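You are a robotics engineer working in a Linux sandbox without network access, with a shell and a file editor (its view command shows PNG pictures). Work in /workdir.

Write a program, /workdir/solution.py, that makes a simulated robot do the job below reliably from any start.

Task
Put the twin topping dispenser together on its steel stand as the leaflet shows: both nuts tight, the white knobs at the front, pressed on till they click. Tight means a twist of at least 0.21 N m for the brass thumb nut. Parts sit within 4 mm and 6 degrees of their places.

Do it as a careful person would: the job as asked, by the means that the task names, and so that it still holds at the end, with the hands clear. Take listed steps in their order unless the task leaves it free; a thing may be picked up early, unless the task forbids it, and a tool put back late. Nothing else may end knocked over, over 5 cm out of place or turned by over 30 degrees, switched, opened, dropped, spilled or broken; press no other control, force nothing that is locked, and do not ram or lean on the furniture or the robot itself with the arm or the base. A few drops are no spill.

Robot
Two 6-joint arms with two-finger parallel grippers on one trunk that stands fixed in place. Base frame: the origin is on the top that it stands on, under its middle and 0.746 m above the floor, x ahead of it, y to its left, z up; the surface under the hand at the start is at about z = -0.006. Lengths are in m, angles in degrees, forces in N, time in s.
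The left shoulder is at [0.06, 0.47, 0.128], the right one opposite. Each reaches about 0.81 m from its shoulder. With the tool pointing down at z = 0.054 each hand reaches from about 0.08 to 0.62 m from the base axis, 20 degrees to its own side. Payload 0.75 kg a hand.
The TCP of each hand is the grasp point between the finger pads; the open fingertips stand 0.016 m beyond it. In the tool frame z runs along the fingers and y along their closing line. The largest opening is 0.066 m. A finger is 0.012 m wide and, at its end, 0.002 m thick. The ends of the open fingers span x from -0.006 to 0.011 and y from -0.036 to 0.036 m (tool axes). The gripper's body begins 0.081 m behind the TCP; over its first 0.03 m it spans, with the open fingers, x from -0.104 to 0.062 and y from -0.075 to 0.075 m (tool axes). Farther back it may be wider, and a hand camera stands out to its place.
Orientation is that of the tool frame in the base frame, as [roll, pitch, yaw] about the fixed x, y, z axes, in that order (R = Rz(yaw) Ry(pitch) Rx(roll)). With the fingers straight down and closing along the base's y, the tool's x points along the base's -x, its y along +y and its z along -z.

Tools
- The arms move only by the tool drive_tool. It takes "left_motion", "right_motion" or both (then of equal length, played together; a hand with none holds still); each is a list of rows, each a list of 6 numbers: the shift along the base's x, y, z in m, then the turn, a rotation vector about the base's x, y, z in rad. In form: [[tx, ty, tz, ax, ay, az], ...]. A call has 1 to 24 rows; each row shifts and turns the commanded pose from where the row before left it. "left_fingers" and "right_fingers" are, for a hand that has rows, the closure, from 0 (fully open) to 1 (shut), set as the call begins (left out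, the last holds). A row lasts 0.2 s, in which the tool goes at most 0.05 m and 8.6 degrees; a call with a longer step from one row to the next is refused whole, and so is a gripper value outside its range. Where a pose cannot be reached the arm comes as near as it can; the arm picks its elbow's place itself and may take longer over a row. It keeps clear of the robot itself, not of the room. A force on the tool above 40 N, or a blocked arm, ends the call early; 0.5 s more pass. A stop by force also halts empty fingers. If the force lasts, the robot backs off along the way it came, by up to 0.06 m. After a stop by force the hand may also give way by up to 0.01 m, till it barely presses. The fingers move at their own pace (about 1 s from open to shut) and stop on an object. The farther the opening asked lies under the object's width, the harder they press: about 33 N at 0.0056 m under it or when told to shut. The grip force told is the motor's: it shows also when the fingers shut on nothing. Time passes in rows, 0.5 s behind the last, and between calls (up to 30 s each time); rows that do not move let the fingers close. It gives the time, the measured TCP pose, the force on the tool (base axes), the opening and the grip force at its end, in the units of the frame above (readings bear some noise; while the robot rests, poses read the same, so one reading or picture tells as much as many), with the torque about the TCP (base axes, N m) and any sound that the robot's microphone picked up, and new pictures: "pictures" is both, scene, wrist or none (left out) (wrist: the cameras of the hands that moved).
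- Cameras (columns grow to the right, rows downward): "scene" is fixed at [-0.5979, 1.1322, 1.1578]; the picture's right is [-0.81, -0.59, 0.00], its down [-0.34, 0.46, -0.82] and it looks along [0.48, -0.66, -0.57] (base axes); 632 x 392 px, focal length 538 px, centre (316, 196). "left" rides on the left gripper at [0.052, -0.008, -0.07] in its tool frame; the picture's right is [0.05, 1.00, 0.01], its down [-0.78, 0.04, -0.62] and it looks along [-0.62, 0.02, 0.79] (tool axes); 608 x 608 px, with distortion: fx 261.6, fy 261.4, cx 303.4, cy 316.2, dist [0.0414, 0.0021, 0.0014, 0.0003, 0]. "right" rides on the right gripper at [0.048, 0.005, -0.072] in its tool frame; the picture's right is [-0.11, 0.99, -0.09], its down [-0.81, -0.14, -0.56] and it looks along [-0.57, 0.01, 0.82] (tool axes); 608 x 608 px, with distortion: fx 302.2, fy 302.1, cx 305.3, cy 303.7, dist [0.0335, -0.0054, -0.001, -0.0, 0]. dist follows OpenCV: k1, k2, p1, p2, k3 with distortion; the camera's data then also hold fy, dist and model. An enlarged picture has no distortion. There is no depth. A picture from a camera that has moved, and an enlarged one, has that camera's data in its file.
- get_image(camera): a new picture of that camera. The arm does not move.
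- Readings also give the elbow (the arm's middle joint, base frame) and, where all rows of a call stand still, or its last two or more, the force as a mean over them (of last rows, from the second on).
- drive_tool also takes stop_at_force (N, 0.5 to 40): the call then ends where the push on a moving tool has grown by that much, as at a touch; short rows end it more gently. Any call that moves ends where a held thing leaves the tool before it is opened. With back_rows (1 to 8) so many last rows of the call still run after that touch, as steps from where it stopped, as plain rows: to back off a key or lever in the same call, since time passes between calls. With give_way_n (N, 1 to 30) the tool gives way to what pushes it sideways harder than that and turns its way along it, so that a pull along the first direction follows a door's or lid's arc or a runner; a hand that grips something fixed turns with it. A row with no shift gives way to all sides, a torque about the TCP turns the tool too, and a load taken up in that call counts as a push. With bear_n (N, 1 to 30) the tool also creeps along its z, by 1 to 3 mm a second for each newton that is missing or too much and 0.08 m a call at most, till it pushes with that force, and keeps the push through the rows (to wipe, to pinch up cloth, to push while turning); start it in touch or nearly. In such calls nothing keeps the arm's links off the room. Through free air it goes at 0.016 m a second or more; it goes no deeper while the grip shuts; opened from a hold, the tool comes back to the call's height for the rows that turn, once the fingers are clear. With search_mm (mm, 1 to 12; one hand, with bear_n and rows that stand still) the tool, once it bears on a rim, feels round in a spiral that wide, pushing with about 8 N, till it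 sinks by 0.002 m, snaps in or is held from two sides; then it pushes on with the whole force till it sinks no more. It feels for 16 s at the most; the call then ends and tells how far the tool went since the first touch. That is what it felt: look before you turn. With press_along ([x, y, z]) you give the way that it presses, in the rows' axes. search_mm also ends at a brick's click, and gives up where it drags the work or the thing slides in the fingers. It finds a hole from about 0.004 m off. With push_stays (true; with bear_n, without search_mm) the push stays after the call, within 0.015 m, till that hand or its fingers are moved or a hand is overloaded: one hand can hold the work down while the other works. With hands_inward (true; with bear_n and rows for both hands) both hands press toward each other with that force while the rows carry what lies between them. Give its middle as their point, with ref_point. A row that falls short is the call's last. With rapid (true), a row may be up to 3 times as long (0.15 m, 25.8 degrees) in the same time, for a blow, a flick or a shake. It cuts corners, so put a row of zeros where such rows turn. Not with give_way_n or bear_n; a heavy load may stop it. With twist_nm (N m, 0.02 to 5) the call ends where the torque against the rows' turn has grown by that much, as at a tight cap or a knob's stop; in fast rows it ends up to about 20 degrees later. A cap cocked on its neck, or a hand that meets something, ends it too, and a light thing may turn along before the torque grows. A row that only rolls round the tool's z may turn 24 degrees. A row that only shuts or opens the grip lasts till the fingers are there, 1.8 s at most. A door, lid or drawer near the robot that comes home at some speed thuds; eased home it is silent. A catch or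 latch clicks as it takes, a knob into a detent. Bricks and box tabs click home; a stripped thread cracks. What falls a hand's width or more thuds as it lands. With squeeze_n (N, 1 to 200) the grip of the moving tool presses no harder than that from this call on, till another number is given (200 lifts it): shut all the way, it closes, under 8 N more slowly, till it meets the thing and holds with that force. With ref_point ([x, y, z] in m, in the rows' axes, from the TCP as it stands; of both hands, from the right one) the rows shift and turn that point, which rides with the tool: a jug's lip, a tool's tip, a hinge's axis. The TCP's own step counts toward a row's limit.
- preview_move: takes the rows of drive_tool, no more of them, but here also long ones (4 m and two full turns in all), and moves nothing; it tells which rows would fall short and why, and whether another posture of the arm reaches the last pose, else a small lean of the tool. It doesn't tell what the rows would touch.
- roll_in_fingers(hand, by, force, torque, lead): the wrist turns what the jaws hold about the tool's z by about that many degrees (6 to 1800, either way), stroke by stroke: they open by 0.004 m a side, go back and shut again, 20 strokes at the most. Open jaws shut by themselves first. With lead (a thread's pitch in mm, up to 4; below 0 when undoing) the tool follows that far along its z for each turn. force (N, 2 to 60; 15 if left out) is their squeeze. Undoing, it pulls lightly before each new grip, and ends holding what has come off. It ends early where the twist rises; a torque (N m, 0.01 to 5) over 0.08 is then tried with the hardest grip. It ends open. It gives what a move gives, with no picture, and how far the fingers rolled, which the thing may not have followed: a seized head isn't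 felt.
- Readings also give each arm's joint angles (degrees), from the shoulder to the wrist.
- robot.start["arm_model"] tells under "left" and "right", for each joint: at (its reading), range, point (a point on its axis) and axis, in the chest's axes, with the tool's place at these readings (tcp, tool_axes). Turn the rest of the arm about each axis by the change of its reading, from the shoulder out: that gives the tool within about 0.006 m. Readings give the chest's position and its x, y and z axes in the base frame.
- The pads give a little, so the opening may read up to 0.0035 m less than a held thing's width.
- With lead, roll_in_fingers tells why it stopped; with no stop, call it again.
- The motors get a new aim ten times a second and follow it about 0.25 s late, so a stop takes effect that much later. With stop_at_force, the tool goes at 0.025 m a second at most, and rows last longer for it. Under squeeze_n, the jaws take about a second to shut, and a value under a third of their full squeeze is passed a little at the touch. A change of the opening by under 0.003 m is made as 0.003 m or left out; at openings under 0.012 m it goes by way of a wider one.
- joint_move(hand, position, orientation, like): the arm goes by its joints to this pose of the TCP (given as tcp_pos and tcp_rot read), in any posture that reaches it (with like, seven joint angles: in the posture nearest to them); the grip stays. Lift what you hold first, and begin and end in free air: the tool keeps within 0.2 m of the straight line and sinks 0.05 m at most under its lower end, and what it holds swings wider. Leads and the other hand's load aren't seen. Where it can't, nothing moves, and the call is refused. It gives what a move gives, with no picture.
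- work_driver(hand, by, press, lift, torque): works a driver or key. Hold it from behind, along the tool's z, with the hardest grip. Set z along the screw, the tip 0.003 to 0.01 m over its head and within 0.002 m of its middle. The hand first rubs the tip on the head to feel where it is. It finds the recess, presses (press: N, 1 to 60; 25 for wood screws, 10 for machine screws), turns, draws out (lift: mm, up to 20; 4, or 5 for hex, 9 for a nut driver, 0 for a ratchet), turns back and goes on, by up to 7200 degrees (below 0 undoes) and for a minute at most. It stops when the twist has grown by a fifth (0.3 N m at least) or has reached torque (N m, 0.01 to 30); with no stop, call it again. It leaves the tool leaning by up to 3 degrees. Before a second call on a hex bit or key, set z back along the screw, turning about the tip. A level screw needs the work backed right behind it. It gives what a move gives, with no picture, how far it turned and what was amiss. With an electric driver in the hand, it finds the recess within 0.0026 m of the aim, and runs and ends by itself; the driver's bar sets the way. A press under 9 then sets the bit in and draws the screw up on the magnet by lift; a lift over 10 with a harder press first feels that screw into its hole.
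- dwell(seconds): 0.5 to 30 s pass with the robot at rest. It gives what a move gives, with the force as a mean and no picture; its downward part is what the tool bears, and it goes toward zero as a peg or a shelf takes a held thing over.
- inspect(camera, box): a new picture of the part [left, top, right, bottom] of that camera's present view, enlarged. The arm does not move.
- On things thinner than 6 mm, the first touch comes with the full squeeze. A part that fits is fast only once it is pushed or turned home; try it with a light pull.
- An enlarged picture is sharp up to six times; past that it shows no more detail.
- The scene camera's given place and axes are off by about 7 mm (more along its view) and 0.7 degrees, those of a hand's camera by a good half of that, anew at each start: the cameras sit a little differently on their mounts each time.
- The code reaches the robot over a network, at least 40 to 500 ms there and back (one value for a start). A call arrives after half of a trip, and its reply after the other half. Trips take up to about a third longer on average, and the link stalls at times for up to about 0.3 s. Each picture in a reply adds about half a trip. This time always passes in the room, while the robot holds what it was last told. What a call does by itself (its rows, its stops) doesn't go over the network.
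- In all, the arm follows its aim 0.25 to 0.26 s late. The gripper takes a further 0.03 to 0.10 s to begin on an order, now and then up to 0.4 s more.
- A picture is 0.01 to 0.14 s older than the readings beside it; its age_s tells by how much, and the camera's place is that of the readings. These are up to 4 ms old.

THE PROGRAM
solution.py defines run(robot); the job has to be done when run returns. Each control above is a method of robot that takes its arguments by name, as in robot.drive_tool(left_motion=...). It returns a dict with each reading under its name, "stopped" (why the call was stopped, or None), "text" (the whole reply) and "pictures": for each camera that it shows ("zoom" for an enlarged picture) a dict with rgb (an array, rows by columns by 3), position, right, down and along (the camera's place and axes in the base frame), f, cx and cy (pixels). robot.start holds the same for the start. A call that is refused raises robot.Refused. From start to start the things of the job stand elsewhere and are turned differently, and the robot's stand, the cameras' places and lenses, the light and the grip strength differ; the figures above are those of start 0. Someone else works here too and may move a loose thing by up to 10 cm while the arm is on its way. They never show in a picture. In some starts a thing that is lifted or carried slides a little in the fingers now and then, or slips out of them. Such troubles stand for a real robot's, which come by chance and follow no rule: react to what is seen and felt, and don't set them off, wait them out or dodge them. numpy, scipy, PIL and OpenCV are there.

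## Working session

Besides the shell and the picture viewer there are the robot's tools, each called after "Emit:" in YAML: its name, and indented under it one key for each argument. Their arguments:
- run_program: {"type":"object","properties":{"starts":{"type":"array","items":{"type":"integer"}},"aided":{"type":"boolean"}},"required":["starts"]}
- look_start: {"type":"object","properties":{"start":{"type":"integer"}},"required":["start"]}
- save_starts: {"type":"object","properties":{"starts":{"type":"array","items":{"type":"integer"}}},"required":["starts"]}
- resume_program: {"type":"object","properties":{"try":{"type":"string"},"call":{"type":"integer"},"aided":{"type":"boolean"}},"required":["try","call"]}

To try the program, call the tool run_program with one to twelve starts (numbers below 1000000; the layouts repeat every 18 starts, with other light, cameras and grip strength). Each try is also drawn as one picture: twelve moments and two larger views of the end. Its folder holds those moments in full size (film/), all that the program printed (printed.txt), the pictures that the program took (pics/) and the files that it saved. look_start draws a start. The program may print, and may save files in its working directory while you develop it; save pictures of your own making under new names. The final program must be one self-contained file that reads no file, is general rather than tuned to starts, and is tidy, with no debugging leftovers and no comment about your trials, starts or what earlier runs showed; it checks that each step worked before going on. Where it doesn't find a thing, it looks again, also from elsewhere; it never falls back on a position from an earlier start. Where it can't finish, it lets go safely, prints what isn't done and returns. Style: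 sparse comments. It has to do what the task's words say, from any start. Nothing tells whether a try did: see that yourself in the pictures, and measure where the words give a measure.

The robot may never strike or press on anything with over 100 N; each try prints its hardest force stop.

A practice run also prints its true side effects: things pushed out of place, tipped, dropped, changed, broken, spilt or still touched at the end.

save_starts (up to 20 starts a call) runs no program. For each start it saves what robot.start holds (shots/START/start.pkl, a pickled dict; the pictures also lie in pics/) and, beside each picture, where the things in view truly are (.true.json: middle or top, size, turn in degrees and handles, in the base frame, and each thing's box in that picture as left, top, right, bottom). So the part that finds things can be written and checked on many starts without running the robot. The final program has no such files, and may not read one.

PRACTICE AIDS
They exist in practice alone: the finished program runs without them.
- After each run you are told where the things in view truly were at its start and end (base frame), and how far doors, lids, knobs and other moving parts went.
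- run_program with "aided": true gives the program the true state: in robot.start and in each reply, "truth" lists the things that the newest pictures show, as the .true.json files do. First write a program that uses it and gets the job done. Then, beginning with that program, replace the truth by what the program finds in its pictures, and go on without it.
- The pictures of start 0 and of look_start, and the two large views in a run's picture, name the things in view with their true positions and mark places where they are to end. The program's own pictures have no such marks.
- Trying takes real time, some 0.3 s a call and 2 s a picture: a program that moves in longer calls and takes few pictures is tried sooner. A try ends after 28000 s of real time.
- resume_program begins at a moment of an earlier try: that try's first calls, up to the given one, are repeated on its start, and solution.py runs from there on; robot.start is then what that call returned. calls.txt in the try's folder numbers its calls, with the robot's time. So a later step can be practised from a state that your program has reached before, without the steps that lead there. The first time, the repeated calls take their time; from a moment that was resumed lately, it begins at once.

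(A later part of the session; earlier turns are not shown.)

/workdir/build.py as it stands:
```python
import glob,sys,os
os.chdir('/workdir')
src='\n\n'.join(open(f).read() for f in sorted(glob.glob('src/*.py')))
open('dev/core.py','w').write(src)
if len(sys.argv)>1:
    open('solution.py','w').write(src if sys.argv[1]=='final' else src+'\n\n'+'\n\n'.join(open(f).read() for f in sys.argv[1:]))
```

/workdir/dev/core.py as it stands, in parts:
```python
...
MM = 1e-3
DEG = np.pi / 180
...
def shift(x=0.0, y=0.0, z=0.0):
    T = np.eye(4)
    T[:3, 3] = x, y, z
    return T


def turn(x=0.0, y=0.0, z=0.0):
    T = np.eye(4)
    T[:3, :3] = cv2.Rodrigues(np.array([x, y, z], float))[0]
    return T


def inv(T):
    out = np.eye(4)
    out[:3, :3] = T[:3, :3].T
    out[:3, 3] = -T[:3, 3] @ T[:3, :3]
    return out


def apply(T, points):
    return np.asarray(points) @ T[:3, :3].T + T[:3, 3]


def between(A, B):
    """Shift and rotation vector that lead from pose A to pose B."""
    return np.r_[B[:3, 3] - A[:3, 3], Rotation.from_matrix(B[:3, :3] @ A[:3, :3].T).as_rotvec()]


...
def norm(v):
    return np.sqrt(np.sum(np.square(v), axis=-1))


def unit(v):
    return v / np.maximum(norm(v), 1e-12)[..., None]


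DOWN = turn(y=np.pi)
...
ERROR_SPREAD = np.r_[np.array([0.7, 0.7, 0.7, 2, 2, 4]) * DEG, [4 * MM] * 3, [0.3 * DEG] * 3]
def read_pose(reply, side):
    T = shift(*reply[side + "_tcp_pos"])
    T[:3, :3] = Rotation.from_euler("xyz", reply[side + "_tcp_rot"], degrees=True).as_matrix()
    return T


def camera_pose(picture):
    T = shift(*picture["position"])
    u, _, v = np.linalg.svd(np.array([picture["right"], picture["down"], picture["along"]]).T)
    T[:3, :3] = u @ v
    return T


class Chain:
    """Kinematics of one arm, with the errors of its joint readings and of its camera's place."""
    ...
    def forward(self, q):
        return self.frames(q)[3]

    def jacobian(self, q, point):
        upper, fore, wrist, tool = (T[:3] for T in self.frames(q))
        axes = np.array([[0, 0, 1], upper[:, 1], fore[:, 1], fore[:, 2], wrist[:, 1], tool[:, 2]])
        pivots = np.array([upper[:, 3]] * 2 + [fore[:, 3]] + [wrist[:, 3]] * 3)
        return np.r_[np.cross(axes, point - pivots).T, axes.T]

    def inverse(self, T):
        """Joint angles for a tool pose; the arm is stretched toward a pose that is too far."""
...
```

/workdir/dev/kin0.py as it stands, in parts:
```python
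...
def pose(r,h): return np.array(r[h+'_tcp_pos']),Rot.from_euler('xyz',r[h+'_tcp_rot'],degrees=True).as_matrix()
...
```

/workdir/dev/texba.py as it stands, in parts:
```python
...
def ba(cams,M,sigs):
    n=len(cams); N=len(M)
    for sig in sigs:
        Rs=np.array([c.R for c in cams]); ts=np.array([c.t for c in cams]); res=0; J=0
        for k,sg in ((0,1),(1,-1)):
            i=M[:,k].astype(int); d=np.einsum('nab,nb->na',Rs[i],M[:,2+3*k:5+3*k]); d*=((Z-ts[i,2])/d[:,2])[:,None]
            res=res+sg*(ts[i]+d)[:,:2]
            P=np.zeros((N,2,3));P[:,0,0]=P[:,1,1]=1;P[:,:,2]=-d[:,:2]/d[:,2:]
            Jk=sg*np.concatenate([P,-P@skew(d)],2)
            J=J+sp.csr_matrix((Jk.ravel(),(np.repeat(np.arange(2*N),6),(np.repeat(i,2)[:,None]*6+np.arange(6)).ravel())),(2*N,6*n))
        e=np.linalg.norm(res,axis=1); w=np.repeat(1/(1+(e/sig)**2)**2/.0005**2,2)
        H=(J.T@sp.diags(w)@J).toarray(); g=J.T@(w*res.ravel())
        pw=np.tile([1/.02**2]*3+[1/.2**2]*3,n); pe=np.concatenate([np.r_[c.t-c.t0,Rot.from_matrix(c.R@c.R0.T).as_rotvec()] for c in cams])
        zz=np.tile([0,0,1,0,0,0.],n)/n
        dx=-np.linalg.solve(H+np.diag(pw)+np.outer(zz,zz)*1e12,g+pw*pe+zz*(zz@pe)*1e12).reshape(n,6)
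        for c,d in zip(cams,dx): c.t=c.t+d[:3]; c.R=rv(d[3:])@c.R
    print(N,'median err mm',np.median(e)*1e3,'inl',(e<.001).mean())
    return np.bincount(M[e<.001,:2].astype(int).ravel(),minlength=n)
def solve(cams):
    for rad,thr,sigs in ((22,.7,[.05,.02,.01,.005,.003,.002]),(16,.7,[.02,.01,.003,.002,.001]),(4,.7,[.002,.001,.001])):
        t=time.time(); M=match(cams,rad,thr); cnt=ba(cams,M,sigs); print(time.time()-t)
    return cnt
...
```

Emit:
run_program:
  starts: [0]

```text
start 0: the program ran to its end; ended at 136 s after 67 calls; force stops 0; side effects: none; picture: runs/007_start0/film.png
truly, at the start (base frame, m): spill dish middle [0.198, -0.482, 0.005], turned -87.0 degrees; dispenser bridge middle [0.199, -0.047, 0.009], turned 95.0 degrees; topping chute middle [0.219, 0.401, 0.023], turned -151.0 degrees; paddle wheel middle [0.246, 0.307, 0.016], turned -50.0 degrees; topping hopper middle [0.464, 0.275, 0.061], turned -59.0 degrees; hopper lid middle [0.421, 0.395, 0.009], turned 61.0 degrees; topping chute middle [0.201, -0.253, 0.023], turned 165.0 degrees; paddle wheel middle [0.437, -0.245, 0.016], turned -74.0 degrees; topping hopper middle [0.549, 0.019, 0.061], turned -171.0 degrees; hopper lid middle [0.424, -0.492, 0.009], turned -27.0 degrees; brass thumb nut middle [0.196, 0.168, 0.002], turned -92.0 degrees; paddle knob middle [0.133, 0.293, 0.018], turned -130.0 degrees; brass thumb nut middle [0.342, -0.26, 0.002], turned -88.0 degrees; paddle knob middle [0.091, 0.229, 0.017], turned 55.0 degrees; knob rest middle [0.114, 0.259, -0.001], turned -119.0 degrees
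truly, at the end (base frame, m): spill dish middle [0.198, -0.482, 0.005], turned -87.0 degrees; dispenser bridge middle [0.199, -0.047, 0.009], turned 95.0 degrees; topping chute middle [0.219, 0.401, 0.023], turned -151.0 degrees; paddle wheel middle [0.246, 0.307, 0.016], turned -50.0 degrees; topping hopper middle [0.464, 0.275, 0.061], turned -59.0 degrees; hopper lid middle [0.421, 0.395, 0.009], turned 61.0 degrees; topping chute middle [0.201, -0.253, 0.023], turned 165.0 degrees; paddle wheel middle [0.437, -0.245, 0.016], turned -74.0 degrees; topping hopper middle [0.549, 0.019, 0.061], turned -171.0 degrees; hopper lid middle [0.424, -0.492, 0.009], turned -27.0 degrees; brass thumb nut middle [0.196, 0.168, 0.002], turned -92.0 degrees; paddle knob middle [0.133, 0.293, 0.018], turned -130.0 degrees; brass thumb nut middle [0.342, -0.26, 0.002], turned -88.0 degrees; paddle knob middle [0.091, 0.229, 0.017], turned 55.0 degrees; dispenser stand middle [0.359, -0.047, 0.061], turned -85.0 degrees; knob rest middle [0.114, 0.259, -0.001], turned -119.0 degrees
[1, 1, 0, 0] left [0.67 0.54 0.76 0.17 0.15 0.09] [0.11 0.11 0.17 0.15 0.12 0.16] [-0.36  0.22  0.16  0.77 -0.07 -0.61]
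[1, 1, 0, 0] right [0.6  0.53 0.62 0.1  0.1  0.09] [0.09 0.13 0.24 0.17 0.16 0.17] [ 0.26  0.22 -0.33 -0.14  0.37  0.29]
[1, 1, 0.5, 0, 0] left [0.54 0.29 0.52 0.1  0.18 0.12] [0.1  0.12 0.12 0.15 0.13 0.16] [-0.4   0.22  0.21  0.79 -0.21 -0.55]
[1, 1, 0.5, 0, 0] right [0.96 0.61 0.45 0.12 0.14 0.13] [0.11 0.07 0.13 0.16 0.12 0.2 ] [ 0.29  0.2  -0.47 -0.39  0.45  0.52]
[1.5, 1.5, 1, 0.5, 0, 0] left [0.46 0.34 0.21 0.09 0.07 0.13] [0.06 0.1  0.14 0.08 0.13 0.17] [-0.53  0.28  0.09  0.92 -0.09 -0.82]
[1.5, 1.5, 1, 0.5, 0, 0] right [0.47 0.31 0.47 0.13 0.12 0.06] [0.1  0.13 0.21 0.2  0.19 0.17] [ 0.39  0.1  -0.31 -0.52  0.44  0.75]
[1, 1, 0.6, 0.3, 0.1, 0, 0] left [0.29 0.42 0.42 0.08 0.06 0.09] [0.07 0.05 0.1  0.09 0.11 0.12] [-0.56  0.27  0.18  0.89 -0.18 -0.92]
[1, 1, 0.6, 0.3, 0.1, 0, 0] right [0.4  0.41 0.56 0.12 0.08 0.1 ] [0.07 0.08 0.1  0.18 0.1  0.15] [ 0.36  0.02 -0.34 -0.46  0.52  0.46]
[1, 1, 0.75, 0.5, 0.25, 0, 0] left [0.46 0.51 0.49 0.11 0.12 0.11] [0.08 0.1  0.11 0.09 0.1  0.17] [-0.61  0.3   0.1   0.91 -0.2  -0.91]
[1, 1, 0.75, 0.5, 0.25, 0, 0] right [0.43 0.5  0.59 0.07 0.14 0.08] [0.1  0.09 0.17 0.17 0.1  0.19] [ 0.41  0.02 -0.23 -0.42  0.39  0.53]
[1, -0.8, 0.6, -0.45, 0.3, -0.2, 0.1, 0, 0] left [0.6  0.22 0.47 0.09 0.11 0.11] [0.08 0.08 0.13 0.1  0.12 0.15] [-0.79 -0.14 -0.23  0.72 -0.41 -0.97]
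[1, -0.8, 0.6, -0.45, 0.3, -0.2, 0.1, 0, 0] right [0.36 0.58 0.7  0.17 0.13 0.11] [0.08 0.11 0.14 0.15 0.18 0.2 ] [ 0.27 -0.47 -0.45 -0.61  0.26  0.5 ]
```

```bash
cd /workdir; cat > dev/x_fric2.py <<'E'
np.set_printoptions(suppress=True,linewidth=200,precision=2)
def run(robot):
    def show(r,tag): print(tag,*[np.array(r[h+k])*s for h in ('left','right') for k,s in (('_tcp_pos',1e3),('_tcp_rot',1))])
    v=np.array([.006,.005,.008,.01,.01,.01])
    rows=[-2*v,0*v,v,.5*v,.3*v,.2*v,0*v]
    for i in range(8):
        m=[x.tolist() for x in rows]; show(robot.drive_tool(left_motion=m,right_motion=m),'same')
    for i in range(14):
        m=[x.tolist() for x in rows]; m[0][1]+=.0002; show(robot.drive_tool(left_motion=m,right_motion=m),'y+.2')
    for i in range(5):
        m=[[0]*6]; show(robot.drive_tool(left_motion=m,right_motion=m),'zero')
    for i in range(14):
        m=[[0,.0002,0,0,0,0]]; show(robot.drive_tool(left_motion=m,right_motion=m),'step')
E
python3 build.py dev/x_fric2.py
```

```text
(no output)
```

Emit:
run_program:
  starts: [0]

```text
start 0: the program ran to its end; ended at 63 s after 41 calls; force stops 0; side effects: none; picture: runs/008_start0/film.png
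truly, at the start (base frame, m): spill dish middle [0.198, -0.482, 0.005], turned -87.0 degrees; dispenser bridge middle [0.199, -0.047, 0.009], turned 95.0 degrees; topping chute middle [0.219, 0.401, 0.023], turned -151.0 degrees; paddle wheel middle [0.246, 0.307, 0.016], turned -50.0 degrees; topping hopper middle [0.464, 0.275, 0.061], turned -59.0 degrees; hopper lid middle [0.421, 0.395, 0.009], turned 61.0 degrees; topping chute middle [0.201, -0.253, 0.023], turned 165.0 degrees; paddle wheel middle [0.437, -0.245, 0.016], turned -74.0 degrees; topping hopper middle [0.549, 0.019, 0.061], turned -171.0 degrees; hopper lid middle [0.424, -0.492, 0.009], turned -27.0 degrees; brass thumb nut middle [0.196, 0.168, 0.002], turned -92.0 degrees; paddle knob middle [0.133, 0.293, 0.018], turned -130.0 degrees; brass thumb nut middle [0.342, -0.26, 0.002], turned -88.0 degrees; paddle knob middle [0.091, 0.229, 0.017], turned 55.0 degrees; knob rest middle [0.114, 0.259, -0.001], turned -119.0 degrees
truly, at the end (base frame, m): spill dish middle [0.198, -0.482, 0.005], turned -87.0 degrees; dispenser bridge middle [0.199, -0.047, 0.009], turned 95.0 degrees; topping chute middle [0.219, 0.401, 0.023], turned -151.0 degrees; paddle wheel middle [0.246, 0.307, 0.016], turned -50.0 degrees; topping hopper middle [0.464, 0.275, 0.061], turned -59.0 degrees; hopper lid middle [0.421, 0.395, 0.009], turned 61.0 degrees; topping chute middle [0.201, -0.253, 0.023], turned 165.0 degrees; paddle wheel middle [0.437, -0.245, 0.016], turned -74.0 degrees; topping hopper middle [0.549, 0.019, 0.061], turned -171.0 degrees; hopper lid middle [0.424, -0.492, 0.009], turned -27.0 degrees; brass thumb nut middle [0.196, 0.168, 0.002], turned -92.0 degrees; paddle knob middle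 [0.133, 0.293, 0.018], turned -130.0 degrees; brass thumb nut middle [0.342, -0.26, 0.002], turned -88.0 degrees; paddle knob middle [0.091, 0.229, 0.017], turned 55.0 degrees; knob rest middle [0.114, 0.259, -0.001], turned -119.0 degrees
-0.7  179.4] [ 265.8 -389.4  331.2] [-179.4   -0.2  179.5]
y+.2 [393.1 469.8 202.5] [180.   -0.6 179.3] [ 265.7 -389.   330.8] [-179.4   -0.2  179.7]
y+.2 [393.3 469.8 201.5] [-179.7   -0.5  179.3] [ 265.7 -388.9  330.8] [-179.3   -0.2  179.7]
y+.2 [392.8 470.7 202.4] [-179.6   -0.6  179.4] [ 265.  -388.8  330.9] [-179.4   -0.2  179.6]
y+.2 [392.9 472.1 202.7] [-180.    -0.6  179.5] [ 265.9 -389.1  331.4] [-179.2   -0.1  179.2]
y+.2 [392.6 471.3 202.2] [-179.7   -0.6  179.3] [ 265.5 -388.9  331.2] [-179.3    0.1  179.7]
y+.2 [393.  471.7 202.3] [-179.9   -0.4  179.3] [ 265.8 -388.5  331.8] [-179.3   -0.2  179.5]
y+.2 [392.6 470.9 202. ] [-179.8   -0.5  179.1] [ 265.1 -387.9  331.3] [-179.3   -0.1  179.8]
zero [392.6 470.9 202. ] [-179.8   -0.5  179.1] [ 265.1 -387.9  331.3] [-179.3   -0.1  179.8]
zero [392.6 470.9 202. ] [-179.8   -0.5  179.1] [ 265.1 -387.9  331.3] [-179.3   -0.1  179.8]
zero [392.6 470.9 202. ] [-179.8   -0.5  179.1] [ 265.1 -387.9  331.3] [-179.3   -0.1  179.8]
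zero [392.6 470.9 202. ] [-179.8   -0.5  179.1] [ 265.1 -387.8  331.3] [-179.3   -0.1  179.8]
zero [392.6 470.9 202. ] [-179.8   -0.5  179.1] [ 265.1 -387.8  331.3] [-179.3   -0.1  179.8]
step [392.6 470.9 202. ] [-179.8   -0.5  179.1] [ 265.1 -387.8  331.3] [-179.3   -0.1  179.8]
step [392.6 470.9 202. ] [-179.8   -0.5  179.1] [ 265.1 -387.8  331.3] [-179.3   -0.1  179.8]
step [392.6 470.9 202. ] [-179.8   -0.5  179.1] [ 265.1 -387.8  331.3] [-179.3   -0.1  179.8]
step [392.8 472.1 201.8] [-179.8   -0.6  179.3] [ 265.1 -387.8  331.3] [-179.3   -0.1  179.8]
step [392.9 472.1 201.9] [-179.8   -0.5  179.3] [ 265.7 -387.4  331.5] [-179.3   -0.1  179.8]
step [392.9 472.1 201.9] [-179.8   -0.5  179.3] [ 265.7 -387.4  331.5] [-179.3   -0.1  179.8]
step [392.9 472.1 201.9] [-179.8   -0.5  179.3] [ 265.7 -387.4  331.5] [-179.3   -0.1  179.8]
step [392.8 472.9 202. ] [-179.8   -0.5  179.3] [ 265.7 -387.3  331.5] [-179.3   -0.1  179.8]
step [392.9 472.9 202.2] [-179.8   -0.5  179.3] [ 265.7 -387.3  331.5] [-179.3   -0.1  179.8]
step [392.9 472.9 202.2] [-179.8   -0.5  179.3] [ 265.7 -387.3  331.5] [-179.3   -0.1  179.8]
step [392.9 472.9 202.2] [-179.8   -0.5  179.3] [ 265.7 -387.3  331.5] [-179.3   -0.1  179.8]
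step [392.9 472.9 202.2] [-179.8   -0.5  179.3] [ 265.7 -387.3  331.5] [-179.3   -0.1  179.8]
step [392.9 473.5 202.3] [-179.8   -0.6  179.3] [ 265.4 -386.8  331.4] [-179.3   -0.1  179.8]
step [392.9 473.5 202.3] [-179.8   -0.6  179.3] [ 265.3 -386.6  331.4] [-179.3   -0.1  179.8]
```

```bash
cd /workdir; head -22 runs/008_start0/printed.txt
```

```text
same [393.2 467.6 202.2] [180.   -0.8 179.3] [ 266.2 -391.4  330.9] [-179.4   -0.3  179.7]
same [392.8 467.6 202.2] [-179.8   -0.8  179.4] [ 265.4 -391.5  331.8] [-179.5   -0.3  179.8]
same [392.9 469.  202.2] [179.9  -0.6 179.5] [ 265.9 -391.6  331.7] [-179.2   -0.3  179.8]
same [392.8 468.3 201.9] [180.   -0.9 179.3] [ 266.  -390.9  331.3] [-179.5   -0.1  179.9]
same [392.8 468.7 201.9] [-179.7   -0.9  179.4] [ 265.2 -391.4  331.6] [-179.4   -0.3  179.6]
same [392.6 468.5 201.9] [180.   -1.  179.4] [ 266.1 -391.2  331.3] [-179.6   -0.1  179.7]
same [392.5 468.4 202.2] [179.9  -0.6 179.3] [ 265.9 -391.4  331.4] [-179.5   -0.2  179.9]
same [392.9 468.6 201.9] [-179.9   -0.7  179.3] [ 266.5 -391.2  331.3] [-179.3   -0.2  179.4]
y+.2 [393.  468.9 201.8] [-179.7   -0.7  179.3] [ 266.5 -391.2  331.3] [-179.4   -0.1  179.6]
y+.2 [393.2 469.  202.1] [-179.9   -0.8  179.4] [ 266.4 -390.9  331. ] [-179.3   -0.3  179.6]
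y+.2 [392.9 469.3 201.6] [180.   -0.6 179.3] [ 265.7 -390.4  331.6] [-179.5   -0.3  179.9]
y+.2 [392.8 469.  202.1] [-179.8   -0.6  179.3] [ 265.6 -390.8  331.4] [-179.2   -0.2  179.4]
y+.2 [393.1 469.5 202.2] [-179.7   -0.6  179.3] [ 265.7 -390.   331.3] [-179.4    0.   179.6]
y+.2 [392.4 469.3 202.3] [-179.6   -0.6  179.4] [ 265.4 -390.2  331.4] [-179.3   -0.2  179.9]
y+.2 [392.8 469.6 202.9] [-179.6   -0.7  179.4] [ 265.8 -389.4  331.2] [-179.4   -0.2  179.5]
y+.2 [393.1 469.8 202.5] [180.   -0.6 179.3] [ 265.7 -389.   330.8] [-179.4   -0.2  179.7]
y+.2 [393.3 469.8 201.5] [-179.7   -0.5  179.3] [ 265.7 -388.9  330.8] [-179.3   -0.2  179.7]
y+.2 [392.8 470.7 202.4] [-179.6   -0.6  179.4] [ 265.  -388.8  330.9] [-179.4   -0.2  179.6]
y+.2 [392.9 472.1 202.7] [-180.    -0.6  179.5] [ 265.9 -389.1  331.4] [-179.2   -0.1  179.2]
y+.2 [392.6 471.3 202.2] [-179.7   -0.6  179.3] [ 265.5 -388.9  331.2] [-179.3    0.1  179.7]
y+.2 [393.  471.7 202.3] [-179.9   -0.4  179.3] [ 265.8 -388.5  331.8] [-179.3   -0.2  179.5]
y+.2 [392.6 470.9 202. ] [-179.8   -0.5  179.1] [ 265.1 -387.9  331.3] [-179.3   -0.1  179.8]
```

```bash
cd /workdir
cat > src/20_views.py <<'E'
# ---------------------------------------------------------------- pictures and self-calibration

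TOP_X, TOP_Y = (-0.10, 0.76), (-0.64, 0.64)
CELL = 2 * MM


class View:
    """A hand camera's picture, with the state of both arms when it was taken."""

    def __init__(self, picture, arm, arms, reply):
        self.rgb = np.ascontiguousarray(picture["rgb"])
        self.size = np.array(self.rgb.shape[1::-1])
        self.focal = np.array([picture["f"], picture.get("fy", picture["f"])])
        self.centre = np.array([picture["cx"], picture["cy"]]) - 0.5
        self.dist = np.array(picture.get("dist", np.zeros(5)), float)
        self.arm = arm
        self.joints = {a: a.inverse(read_pose(reply, a.side)) for a in arms}
        self.joints[arm] = arm.inverse(camera_pose(picture) @ inv(arm.bracket))
        self.widths = {a: reply[a.side + "_gripper_width"] for a in arms}
        self.place()

    def place(self):
        self.pose = self.tool(self.arm) @ self.arm.mount

    def tool(self, arm):
        return arm.forward(self.joints[arm] + arm.offsets)

    @property
    def eye(self):
        return self.pose[:3, 3]

    def project(self, points):
        c = (points - self.eye) @ self.pose[:3, :3]
        depth = np.maximum(c[..., 2], 1e-3)
        x, y = c[..., 0] / depth, c[..., 1] / depth
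        k1, k2, p1, p2, _ = self.dist
        r2 = np.minimum(x * x + y * y, 4.5)
        gain = 1 + k1 * r2 + k2 * r2 * r2 + np.clip(2 * (p1 * y + p2 * x), -0.1, 0.1)
        return np.stack([x * gain + p2 * r2, y * gain + p1 * r2], -1) * self.focal + self.centre

    def shows(self, pixels, margin=0):
        return ((pixels >= margin) & (pixels <= self.size - 1 - margin)).all(-1)

    def pixel_size(self, point):
        return max((point - self.eye) @ self.pose[:3, 2], 0.02) / self.focal[0]


def sample(image, pixels):
    pixels = np.clip(pixels, -9999, 9999).astype(np.float32)
    return cv2.remap(image, pixels[..., 0], pixels[..., 1], cv2.INTER_LINEAR, borderMode=cv2.BORDER_REPLICATE)


def blur(image, sigma):
    return cv2.GaussianBlur(image, (0, 0), sigma)


def level_grid(z, cell=CELL, xs=TOP_X, ys=TOP_Y):
    x, y = np.meshgrid(np.arange(*xs, cell), np.arange(*ys, cell), indexing="ij")
    return np.stack([x, y, np.full_like(x, z)], -1)


def top_texture(view, table):
    """The table's faint pattern as seen from above, and where this view shows it."""
    grid = level_grid(table)
    pixels = view.project(grid)
    height, distance = view.eye[2] - table, norm(grid - view.eye)
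    grey = np.log(view.rgb.astype(np.float32).mean(2) + 5)
    flat = sample(blur(grey, max(0.3, 0.45 * CELL * view.focal[0] / height)), pixels)
    pattern = blur(flat, 0.8) - blur(flat, 2.5)
    usable = view.shows(pixels, 2) & (sample(robot_mask(view), pixels) == 0)
    usable &= (np.abs(pattern) < 0.06) & (height > 0.4 * distance) & (distance < 0.7)
    usable = cv2.erode(usable.astype(np.float32), np.ones((5, 5)))
    return pattern * usable, usable


def vertex_offset(before, peak, after):
    return 0.5 * (before - after) / np.minimum(before - 2 * peak + after, -1e-9)


def texture_matches(views, table, reach):
    """Pairs of rays from two views that meet at the same spot of the table."""
    half, stride = 11, 16
    textures = [top_texture(v, table) for v in views]
    cover = np.array([cv2.blur(usable, (2 * half + 1,) * 2)[::stride, ::stride] for _, usable in textures])
    grid, wide, matches = level_grid(table), half + reach, []
    for a, b in itertools.product(range(3, cover.shape[1] - 3), range(3, cover.shape[2] - 3)):
        row, col = a * stride, b * stride
        for i, j in itertools.combinations(np.flatnonzero(cover[:, a, b] > 0.85), 2):
            patch = textures[i][0][row - half:row + half + 1, col - half:col + half + 1]
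            field = textures[j][0][row - wide:row + wide + 1, col - wide:col + wide + 1]
            fit = cv2.matchTemplate(field, patch, cv2.TM_CCOEFF_NORMED)
            _, best, _, (u, v) = cv2.minMaxLoc(fit)
            if 0.66 < best < 0.9999 and 0 < min(u, v) and max(u, v) < 2 * reach:
                move = [v - reach + vertex_offset(*fit[v - 1:v + 2, u]), u - reach + vertex_offset(*fit[v, u - 1:u + 2]), 0]
                matches.append(np.r_[i, j, apply(inv(views[i].pose), grid[row, col]),
                                     apply(inv(views[j].pose), grid[row, col] + CELL * np.array(move))])
    return np.array(matches).reshape(-1, 8)


def calibration_step(views, arms, table, matches, scatter):
    poses = np.array([v.pose for v in views])
    effect = np.zeros((len(views), 6, 25))
    for i, v in enumerate(views):
        first = 12 * arms.index(v.arm)
        effect[i, :, first:first + 6] = v.arm.jacobian(v.joints[v.arm] + v.arm.offsets, v.eye)
        effect[i, :, first + 6:first + 12] = np.kron(np.eye(2), v.tool(v.arm)[:3, :3])
    effect[:, 2, 24] = -1
    gap, slope = 0, 0
    for k, sign in enumerate((1, -1)):
        i = matches[:, k].astype(int)
        ray = np.einsum("nab,nb->na", poses[i, :3, :3], matches[:, 2 + 3 * k:5 + 3 * k])
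        ray *= ((table - poses[i, 2, 3]) / ray[:, 2])[:, None]
        slide = np.concatenate([np.tile(np.eye(2), (len(i), 1, 1)), -(ray[:, :2] / ray[:, 2:])[..., None]], 2)
        gap = gap + sign * (poses[i, :2, 3] + ray[:, :2])
        slope = slope + sign * np.concatenate([slide, np.cross(ray[:, None], slide)], 2) @ effect[i]
    weight = np.repeat(1 / (1 + (norm(gap) / scatter) ** 2) ** 2, 2) / max(scatter, 2 * MM) ** 2
    slope = slope.reshape(-1, 25)
    stiffness = np.r_[ERROR_SPREAD, ERROR_SPREAD, 0.02] ** -2
    state = np.r_[arms[0].errors, arms[1].errors, table]
    state -= np.linalg.solve(slope.T * weight @ slope + np.diag(stiffness),
                             slope.T @ (weight * gap.ravel()) + stiffness * state)
    arms[0].errors, arms[1].errors = state[:12], state[12:24]
    for v in views:
        v.place()
    return state[24], int((norm(gap) < MM).sum())


def calibrate(views, arms, table=0.0):
    """Finds the arms' errors and the table's height from the table's pattern; also counts the spots that agree."""
    agreeing = 0
    for reach, scatters in ((30, (60, 30, 15, 8, 4, 2)), (12, (10, 4, 2, 1)), (3, (1, 1))):
        matches = texture_matches(views, table, reach)
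        for scatter in scatters if len(matches) else ():
            table, agreeing = calibration_step(views, arms, table, matches, scatter * MM)
    return table, agreeing
E
cat > src/30_shapes.py <<'E'
# ---------------------------------------------------------------- shapes

class Solid:
    """A convex body between two rings of corners, given in mm."""

    def __init__(self, low, high, clear=False):
        self.rings = np.array([low, high], float) * MM
        self.clear = clear

    def moved(self, T):
        return Solid(*apply(T, self.rings) / MM, self.clear)

    def planes(self):
        """Outward planes: the sides, then the two ends."""
        low, high = self.rings
        normals = np.r_[np.cross(np.roll(high, -1, 0) - low, high - np.roll(low, -1, 0)),
                        np.cross(self.rings, np.roll(self.rings, -1, 1)).sum(1)]
        normals /= norm(normals)[:, None]
        corners = self.rings.reshape(-1, 3)
        normals *= np.sign(np.sum(normals * (np.r_[low, self.rings[:, 0]] - corners.mean(0)), 1))[:, None]
        return np.c_[normals, -(corners @ normals.T).max(0)]

    def edges(self):
        """Start, end and the normals of the two faces of each edge."""
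        low, high = self.rings
        normals = self.planes()[:, :3]
        sides = normals[:-2]
        ends = [(ring, np.roll(ring, -1, 0), sides, np.tile(n, (len(ring), 1))) for ring, n in zip(self.rings, normals[-2:])]
        return np.concatenate([np.stack(e, 1) for e in ends + [(low, high, sides, np.roll(sides, 1, 0))]])


def span(extent):
    return extent if np.ndim(extent) else (-extent, extent)


def rectangle(x, y, z):
    (x0, x1), (y0, y1) = span(x), span(y)
    return [(x0, y0, z), (x1, y0, z), (x1, y1, z), (x0, y1, z)]


def rounded(x, y, z, radius):
    return [(sx * (x - radius) + radius * np.cos(a), sy * (y - radius) + radius * np.sin(a), z)
            for k, (sx, sy) in enumerate(((1, 1), (-1, 1), (-1, -1), (1, -1)))
            for a in (k + np.linspace(0, 1, 5)) * np.pi / 2]


def circle(radius, z, y=0.0):
    return [(radius * np.cos(a), y + radius * np.sin(a), z) for a in np.arange(24) * np.pi / 12]


def box(x, y, z, clear=False):
    return Solid(*(rectangle(x, y, end) for end in span(z)), clear)


def rod(radius, z, y=0.0):
    return Solid(*(circle(radius, end, y) for end in span(z)))


def hole(radius, z, facing, y=0.0, T=np.eye(4)):
    """The rim of a round hole in a face, as edges."""
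    ring = apply(T, np.array(circle(radius, z, y)) * MM)
    normal = np.tile(T[:3, 2] * facing, (len(ring), 1))
    return np.stack([ring, np.roll(ring, -1, 0), normal, normal], 1)


def paired(*solids):
    return list(solids) + [s.moved(turn(z=np.pi)) for s in solids]


class Shape:
    """A union of solids, with points along the edges that a camera can see."""

    def __init__(self, solids, holes=(), scale=1.0, spacing=1.5 * MM):
        self.solids = [Solid(*s.rings * scale / MM, s.clear) for s in solids]
        planes = [s.planes() for s in self.solids]
        self.planes = np.concatenate(planes)
        self.starts = np.cumsum([0] + [len(p) for p in planes[:-1]])
        self.opaque = np.array([not s.clear for s in solids])
        self.corners = np.concatenate([s.rings.reshape(-1, 3) for s in self.solids])
        self.low, self.high = self.corners.min(0), self.corners.max(0)
        self.middle = (self.low + self.high) / 2
        self.radius = norm(self.corners - self.middle).max()
        self.edges = np.concatenate([s.edges() for s in self.solids] + [h * [[scale], [scale], [1], [1]] for h in holes])
        counts = np.ceil(norm(self.edges[:, 1] - self.edges[:, 0]) / spacing).astype(int)
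        which = np.repeat(np.arange(len(counts)), counts)
        share = np.concatenate([(np.arange(n) + 0.5) / n for n in counts])
        a, b, n1, n2 = self.edges[which].transpose(1, 0, 2)
        points = a + (b - a) * share[:, None]
        bend = np.sum(n1 * n2, 1)
        beside = [self.depth(points + 0.12 * MM * d) < 0 for d in (unit(n1 - n2) + n1 / 4, unit(n2 - n1) + n2 / 4, unit(n1 + n2))]
        filled = np.sum(beside, 0)
        real = np.where(bend > 0.9, ~beside[2], (filled == 0) | (filled == 2))
        self.which, self.share = which[real], share[real]
        self.points, self.tangents = points[real], unit(b - a)[real]
        self.normals = np.stack([n1, n2])[:, real]
        self.smooth = ((bend > 0.9) & (bend < 0.9999))[real]
        self.lengths = (norm(b - a) / counts[which])[real]

    def depth(self, points):
        """Roughly the distance of points from the shape; below zero inside it."""
        heights = points @ self.planes[:, :3].T + self.planes[:, 3]
        return np.maximum.reduceat(heights, self.starts, axis=1).min(1)

    def hides(self, eye, points):
        """For each point and solid, whether the solid lies on the line of sight."""
        far = points @ self.planes[:, :3].T + self.planes[:, 3] + 0.08 * MM
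        near = self.planes[:, :3] @ eye + self.planes[:, 3] + 0.08 * MM
        fall = near - far
        crossing = near / np.where(np.abs(fall) < 1e-12, 1e-12, fall)
        enters = np.maximum.reduceat(np.where(fall >= 0, crossing, 0), self.starts, axis=1)
        leaves = np.minimum.reduceat(np.where(fall < 0, crossing, 1), self.starts, axis=1)
        return np.maximum(enters, 0) < np.minimum(leaves, 1)

    def facing(self, eye):
        front = np.sum(self.normals * (eye - self.points), 2) > 0
        return np.flatnonzero(np.where(self.smooth, front[0] != front[1], front.any(0)))
E
cat > src/35_robot.py <<'E'
def robot_mask(view):
    return (view.rgb.max(2) < 0).astype(np.uint8)
E
python3 build.py
cat > dev/data0.py <<'E'
from core import *; import pickle,time
np.set_printoptions(suppress=True,linewidth=200,precision=2)
st,log=pickle.load(open('/workdir/runs/003_start0/log.pkl','rb'))
A={h:Chain(h,st) for h in ('left','right')}; arms=list(A.values())
V=[View(r['pictures'][h],A[h],arms,r) for _,r in log for h in A]
Z=[]
for h,t,p,r in pickle.load(open('/workdir/runs/004_start0/log.pkl','rb')):
    if r: last=r
    v=View(p,A[h],arms,last); v.truth=t; Z.append(v)
G=[View(p,A[h],arms,r) for h,p,r in pickle.load(open('/workdir/runs/006_start0/log.pkl','rb'))[2]]
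if __name__=='__main__':
    for sl in (V[:16],V[16:32],V[32:48],V[48:64],V[:60]+[v for v in Z if not v.truth]):
        for a in arms: a.errors=np.zeros(12)
        for v in sl: v.place()
        t=time.time(); z,n=calibrate(sl,arms); print(round(z*1e3,2),n,round(time.time()-t,1))
        for a in arms:
            T=shift(.35,a.out*.05,.14)@turn(z=-a.out*1.57)@turn(y=-.3)@DOWN; q=a.inverse(T)
            print(a.errors/np.r_[[DEG]*6,[MM]*3,[DEG]*3],between(T,a.forward(q+a.offsets))/np.r_[[MM]*3,[DEG]*3])
    pickle.dump((z,[a.errors for a in arms]),open('/workdir/dev/cal0.pkl','wb'))
else:
    TZ,E=pickle.load(open('/workdir/dev/cal0.pkl','rb'))
    for a,e in zip(arms,E): a.errors=e
    for v in V+Z+G: v.place()
E
cd dev; python3 data0.py; python3 - <<'E'
import json,numpy as np
for i in range(18):
    T=json.load(open(f'/workdir/shots/{i}/pics/000_scene.true.json'))['things']; g=lambda n:[t for t in T if t['name']==n][0]
    print(i,*['%.3f'%x for x in (g('dispenser bridge')['size'][0]/.28,g('spill dish')['size'][0]/.17,g('topping hopper')['size'][2]/.125,g('hopper lid')['size'][1]/.098,g('paddle wheel')['size'][2]/.072)],g('spill dish')['foot_top_z'],g('dispenser bridge')['foot_top_z'],g('paddle knob')['centre'][2])
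E
```

```text
-5.99 1299 3.5
[-0.    0.1  -0.01 -0.05 -1.65 -1.87 -2.09  1.99 -3.6   0.07 -0.25 -0.02] [ 3.76 -4.2   0.53 -1.2  -0.4   2.11]
[-0.5  -0.12 -0.2   1.13 -0.62  4.72  4.32  1.84 -3.38  0.02 -0.1   0.02] [ 3.    1.91  3.48  1.4   1.72 -5.32]
-6.53 1821 3.6
[-0.06  0.23 -0.   -0.07 -1.67 -1.82 -2.    2.66 -4.47  0.15 -0.28 -0.02] [ 3.31 -4.62 -0.65 -1.12 -0.32  2.02]
[-0.44  0.14 -0.38  1.06 -0.55  4.82  4.96  2.14 -3.81  0.01 -0.16  0.02] [ 3.06  2.57  2.19  1.25  1.78 -5.33]
-5.98 1484 3.4
[-0.09 -0.    0.19 -0.03 -1.73 -1.88 -2.05  2.58 -3.94  0.09 -0.23 -0.02] [ 2.81 -4.15  0.3  -1.17 -0.4   2.05]
[-0.36 -0.07 -0.29  1.1  -0.56  4.81  4.65  1.88 -3.35 -0.02 -0.08  0.02] [ 2.16  2.72  3.5   1.37  1.74 -5.25]
-6.05 1323 3.4
[-0.1   0.1   0.08 -0.08 -1.7  -1.9  -2.31  2.13 -4.01  0.05 -0.19 -0.02] [ 2.85 -4.6   0.1  -1.19 -0.34  2.06]
[-0.44 -0.01 -0.27  1.1  -0.55  4.78  5.13  2.72 -4.    0.07 -0.14  0.02] [ 2.69  2.24  2.86  1.3   1.78 -5.3 ]
-5.94 26913 35.5
[-0.09  0.08  0.08 -0.05 -1.69 -1.89 -2.16  2.55 -3.95  0.1  -0.24 -0.02] [ 3.01 -4.43  0.23 -1.18 -0.37  2.05]
[-0.42 -0.07 -0.22  1.08 -0.59  4.79  4.87  2.07 -3.59  0.   -0.15  0.02] [ 2.49  2.27  3.1   1.33  1.74 -5.29]
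0 1.075 1.076 1.072 1.071 1.069 [-0.006, 0.015] [0.005, 0.014] 0.018
1 1.007 1.006 1.008 1.010 1.014 [-0.01, 0.01] [0.002, 0.01] 0.012
2 0.993 0.994 0.992 0.990 0.986 [-0.008, 0.012] [0.004, 0.012] 0.014
3 1.079 1.076 1.080 1.082 1.083 [-0.001, 0.02] [0.011, 0.02] 0.021
4 1.011 1.012 1.008 1.010 1.014 [-0.003, 0.017] [0.01, 0.018] 0.019
5 0.971 0.971 0.976 0.969 0.972 [0.0, 0.019] [0.012, 0.02] 0.022
6 0.954 0.953 0.952 0.949 0.958 [-0.008, 0.011] [0.004, 0.012] 0.013
7 0.993 0.994 0.992 0.990 1.000 [-0.006, 0.014] [0.006, 0.014] 0.016
8 0.986 0.982 0.984 0.980 0.986 [-0.001, 0.019] [0.011, 0.019] 0.021
9 1.014 1.012 1.016 1.010 1.014 [-0.008, 0.012] [0.005, 0.013] 0.014
10 1.014 1.012 1.016 1.010 1.014 [-0.002, 0.018] [0.01, 0.018] 0.02
11 1.064 1.065 1.064 1.061 1.069 [-0.003, 0.019] [0.008, 0.017] 0.02
12 0.939 0.941 0.936 0.939 0.944 [-0.001, 0.018] [0.01, 0.018] 0.02
13 0.982 0.982 0.984 0.980 0.986 [-0.008, 0.012] [0.005, 0.013] 0.014
14 0.957 0.959 0.960 0.959 0.958 [-0.003, 0.016] [0.009, 0.016] 0.018
15 1.075 1.076 1.072 1.071 1.069 [-0.007, 0.014] [0.005, 0.014] 0.016
16 0.975 0.976 0.976 0.980 0.972 [-0.01, 0.01] [0.003, 0.01] 0.011
17 0.925 0.924 0.928 0.929 0.931 [-0.004, 0.014] [0.008, 0.016] 0.016
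```

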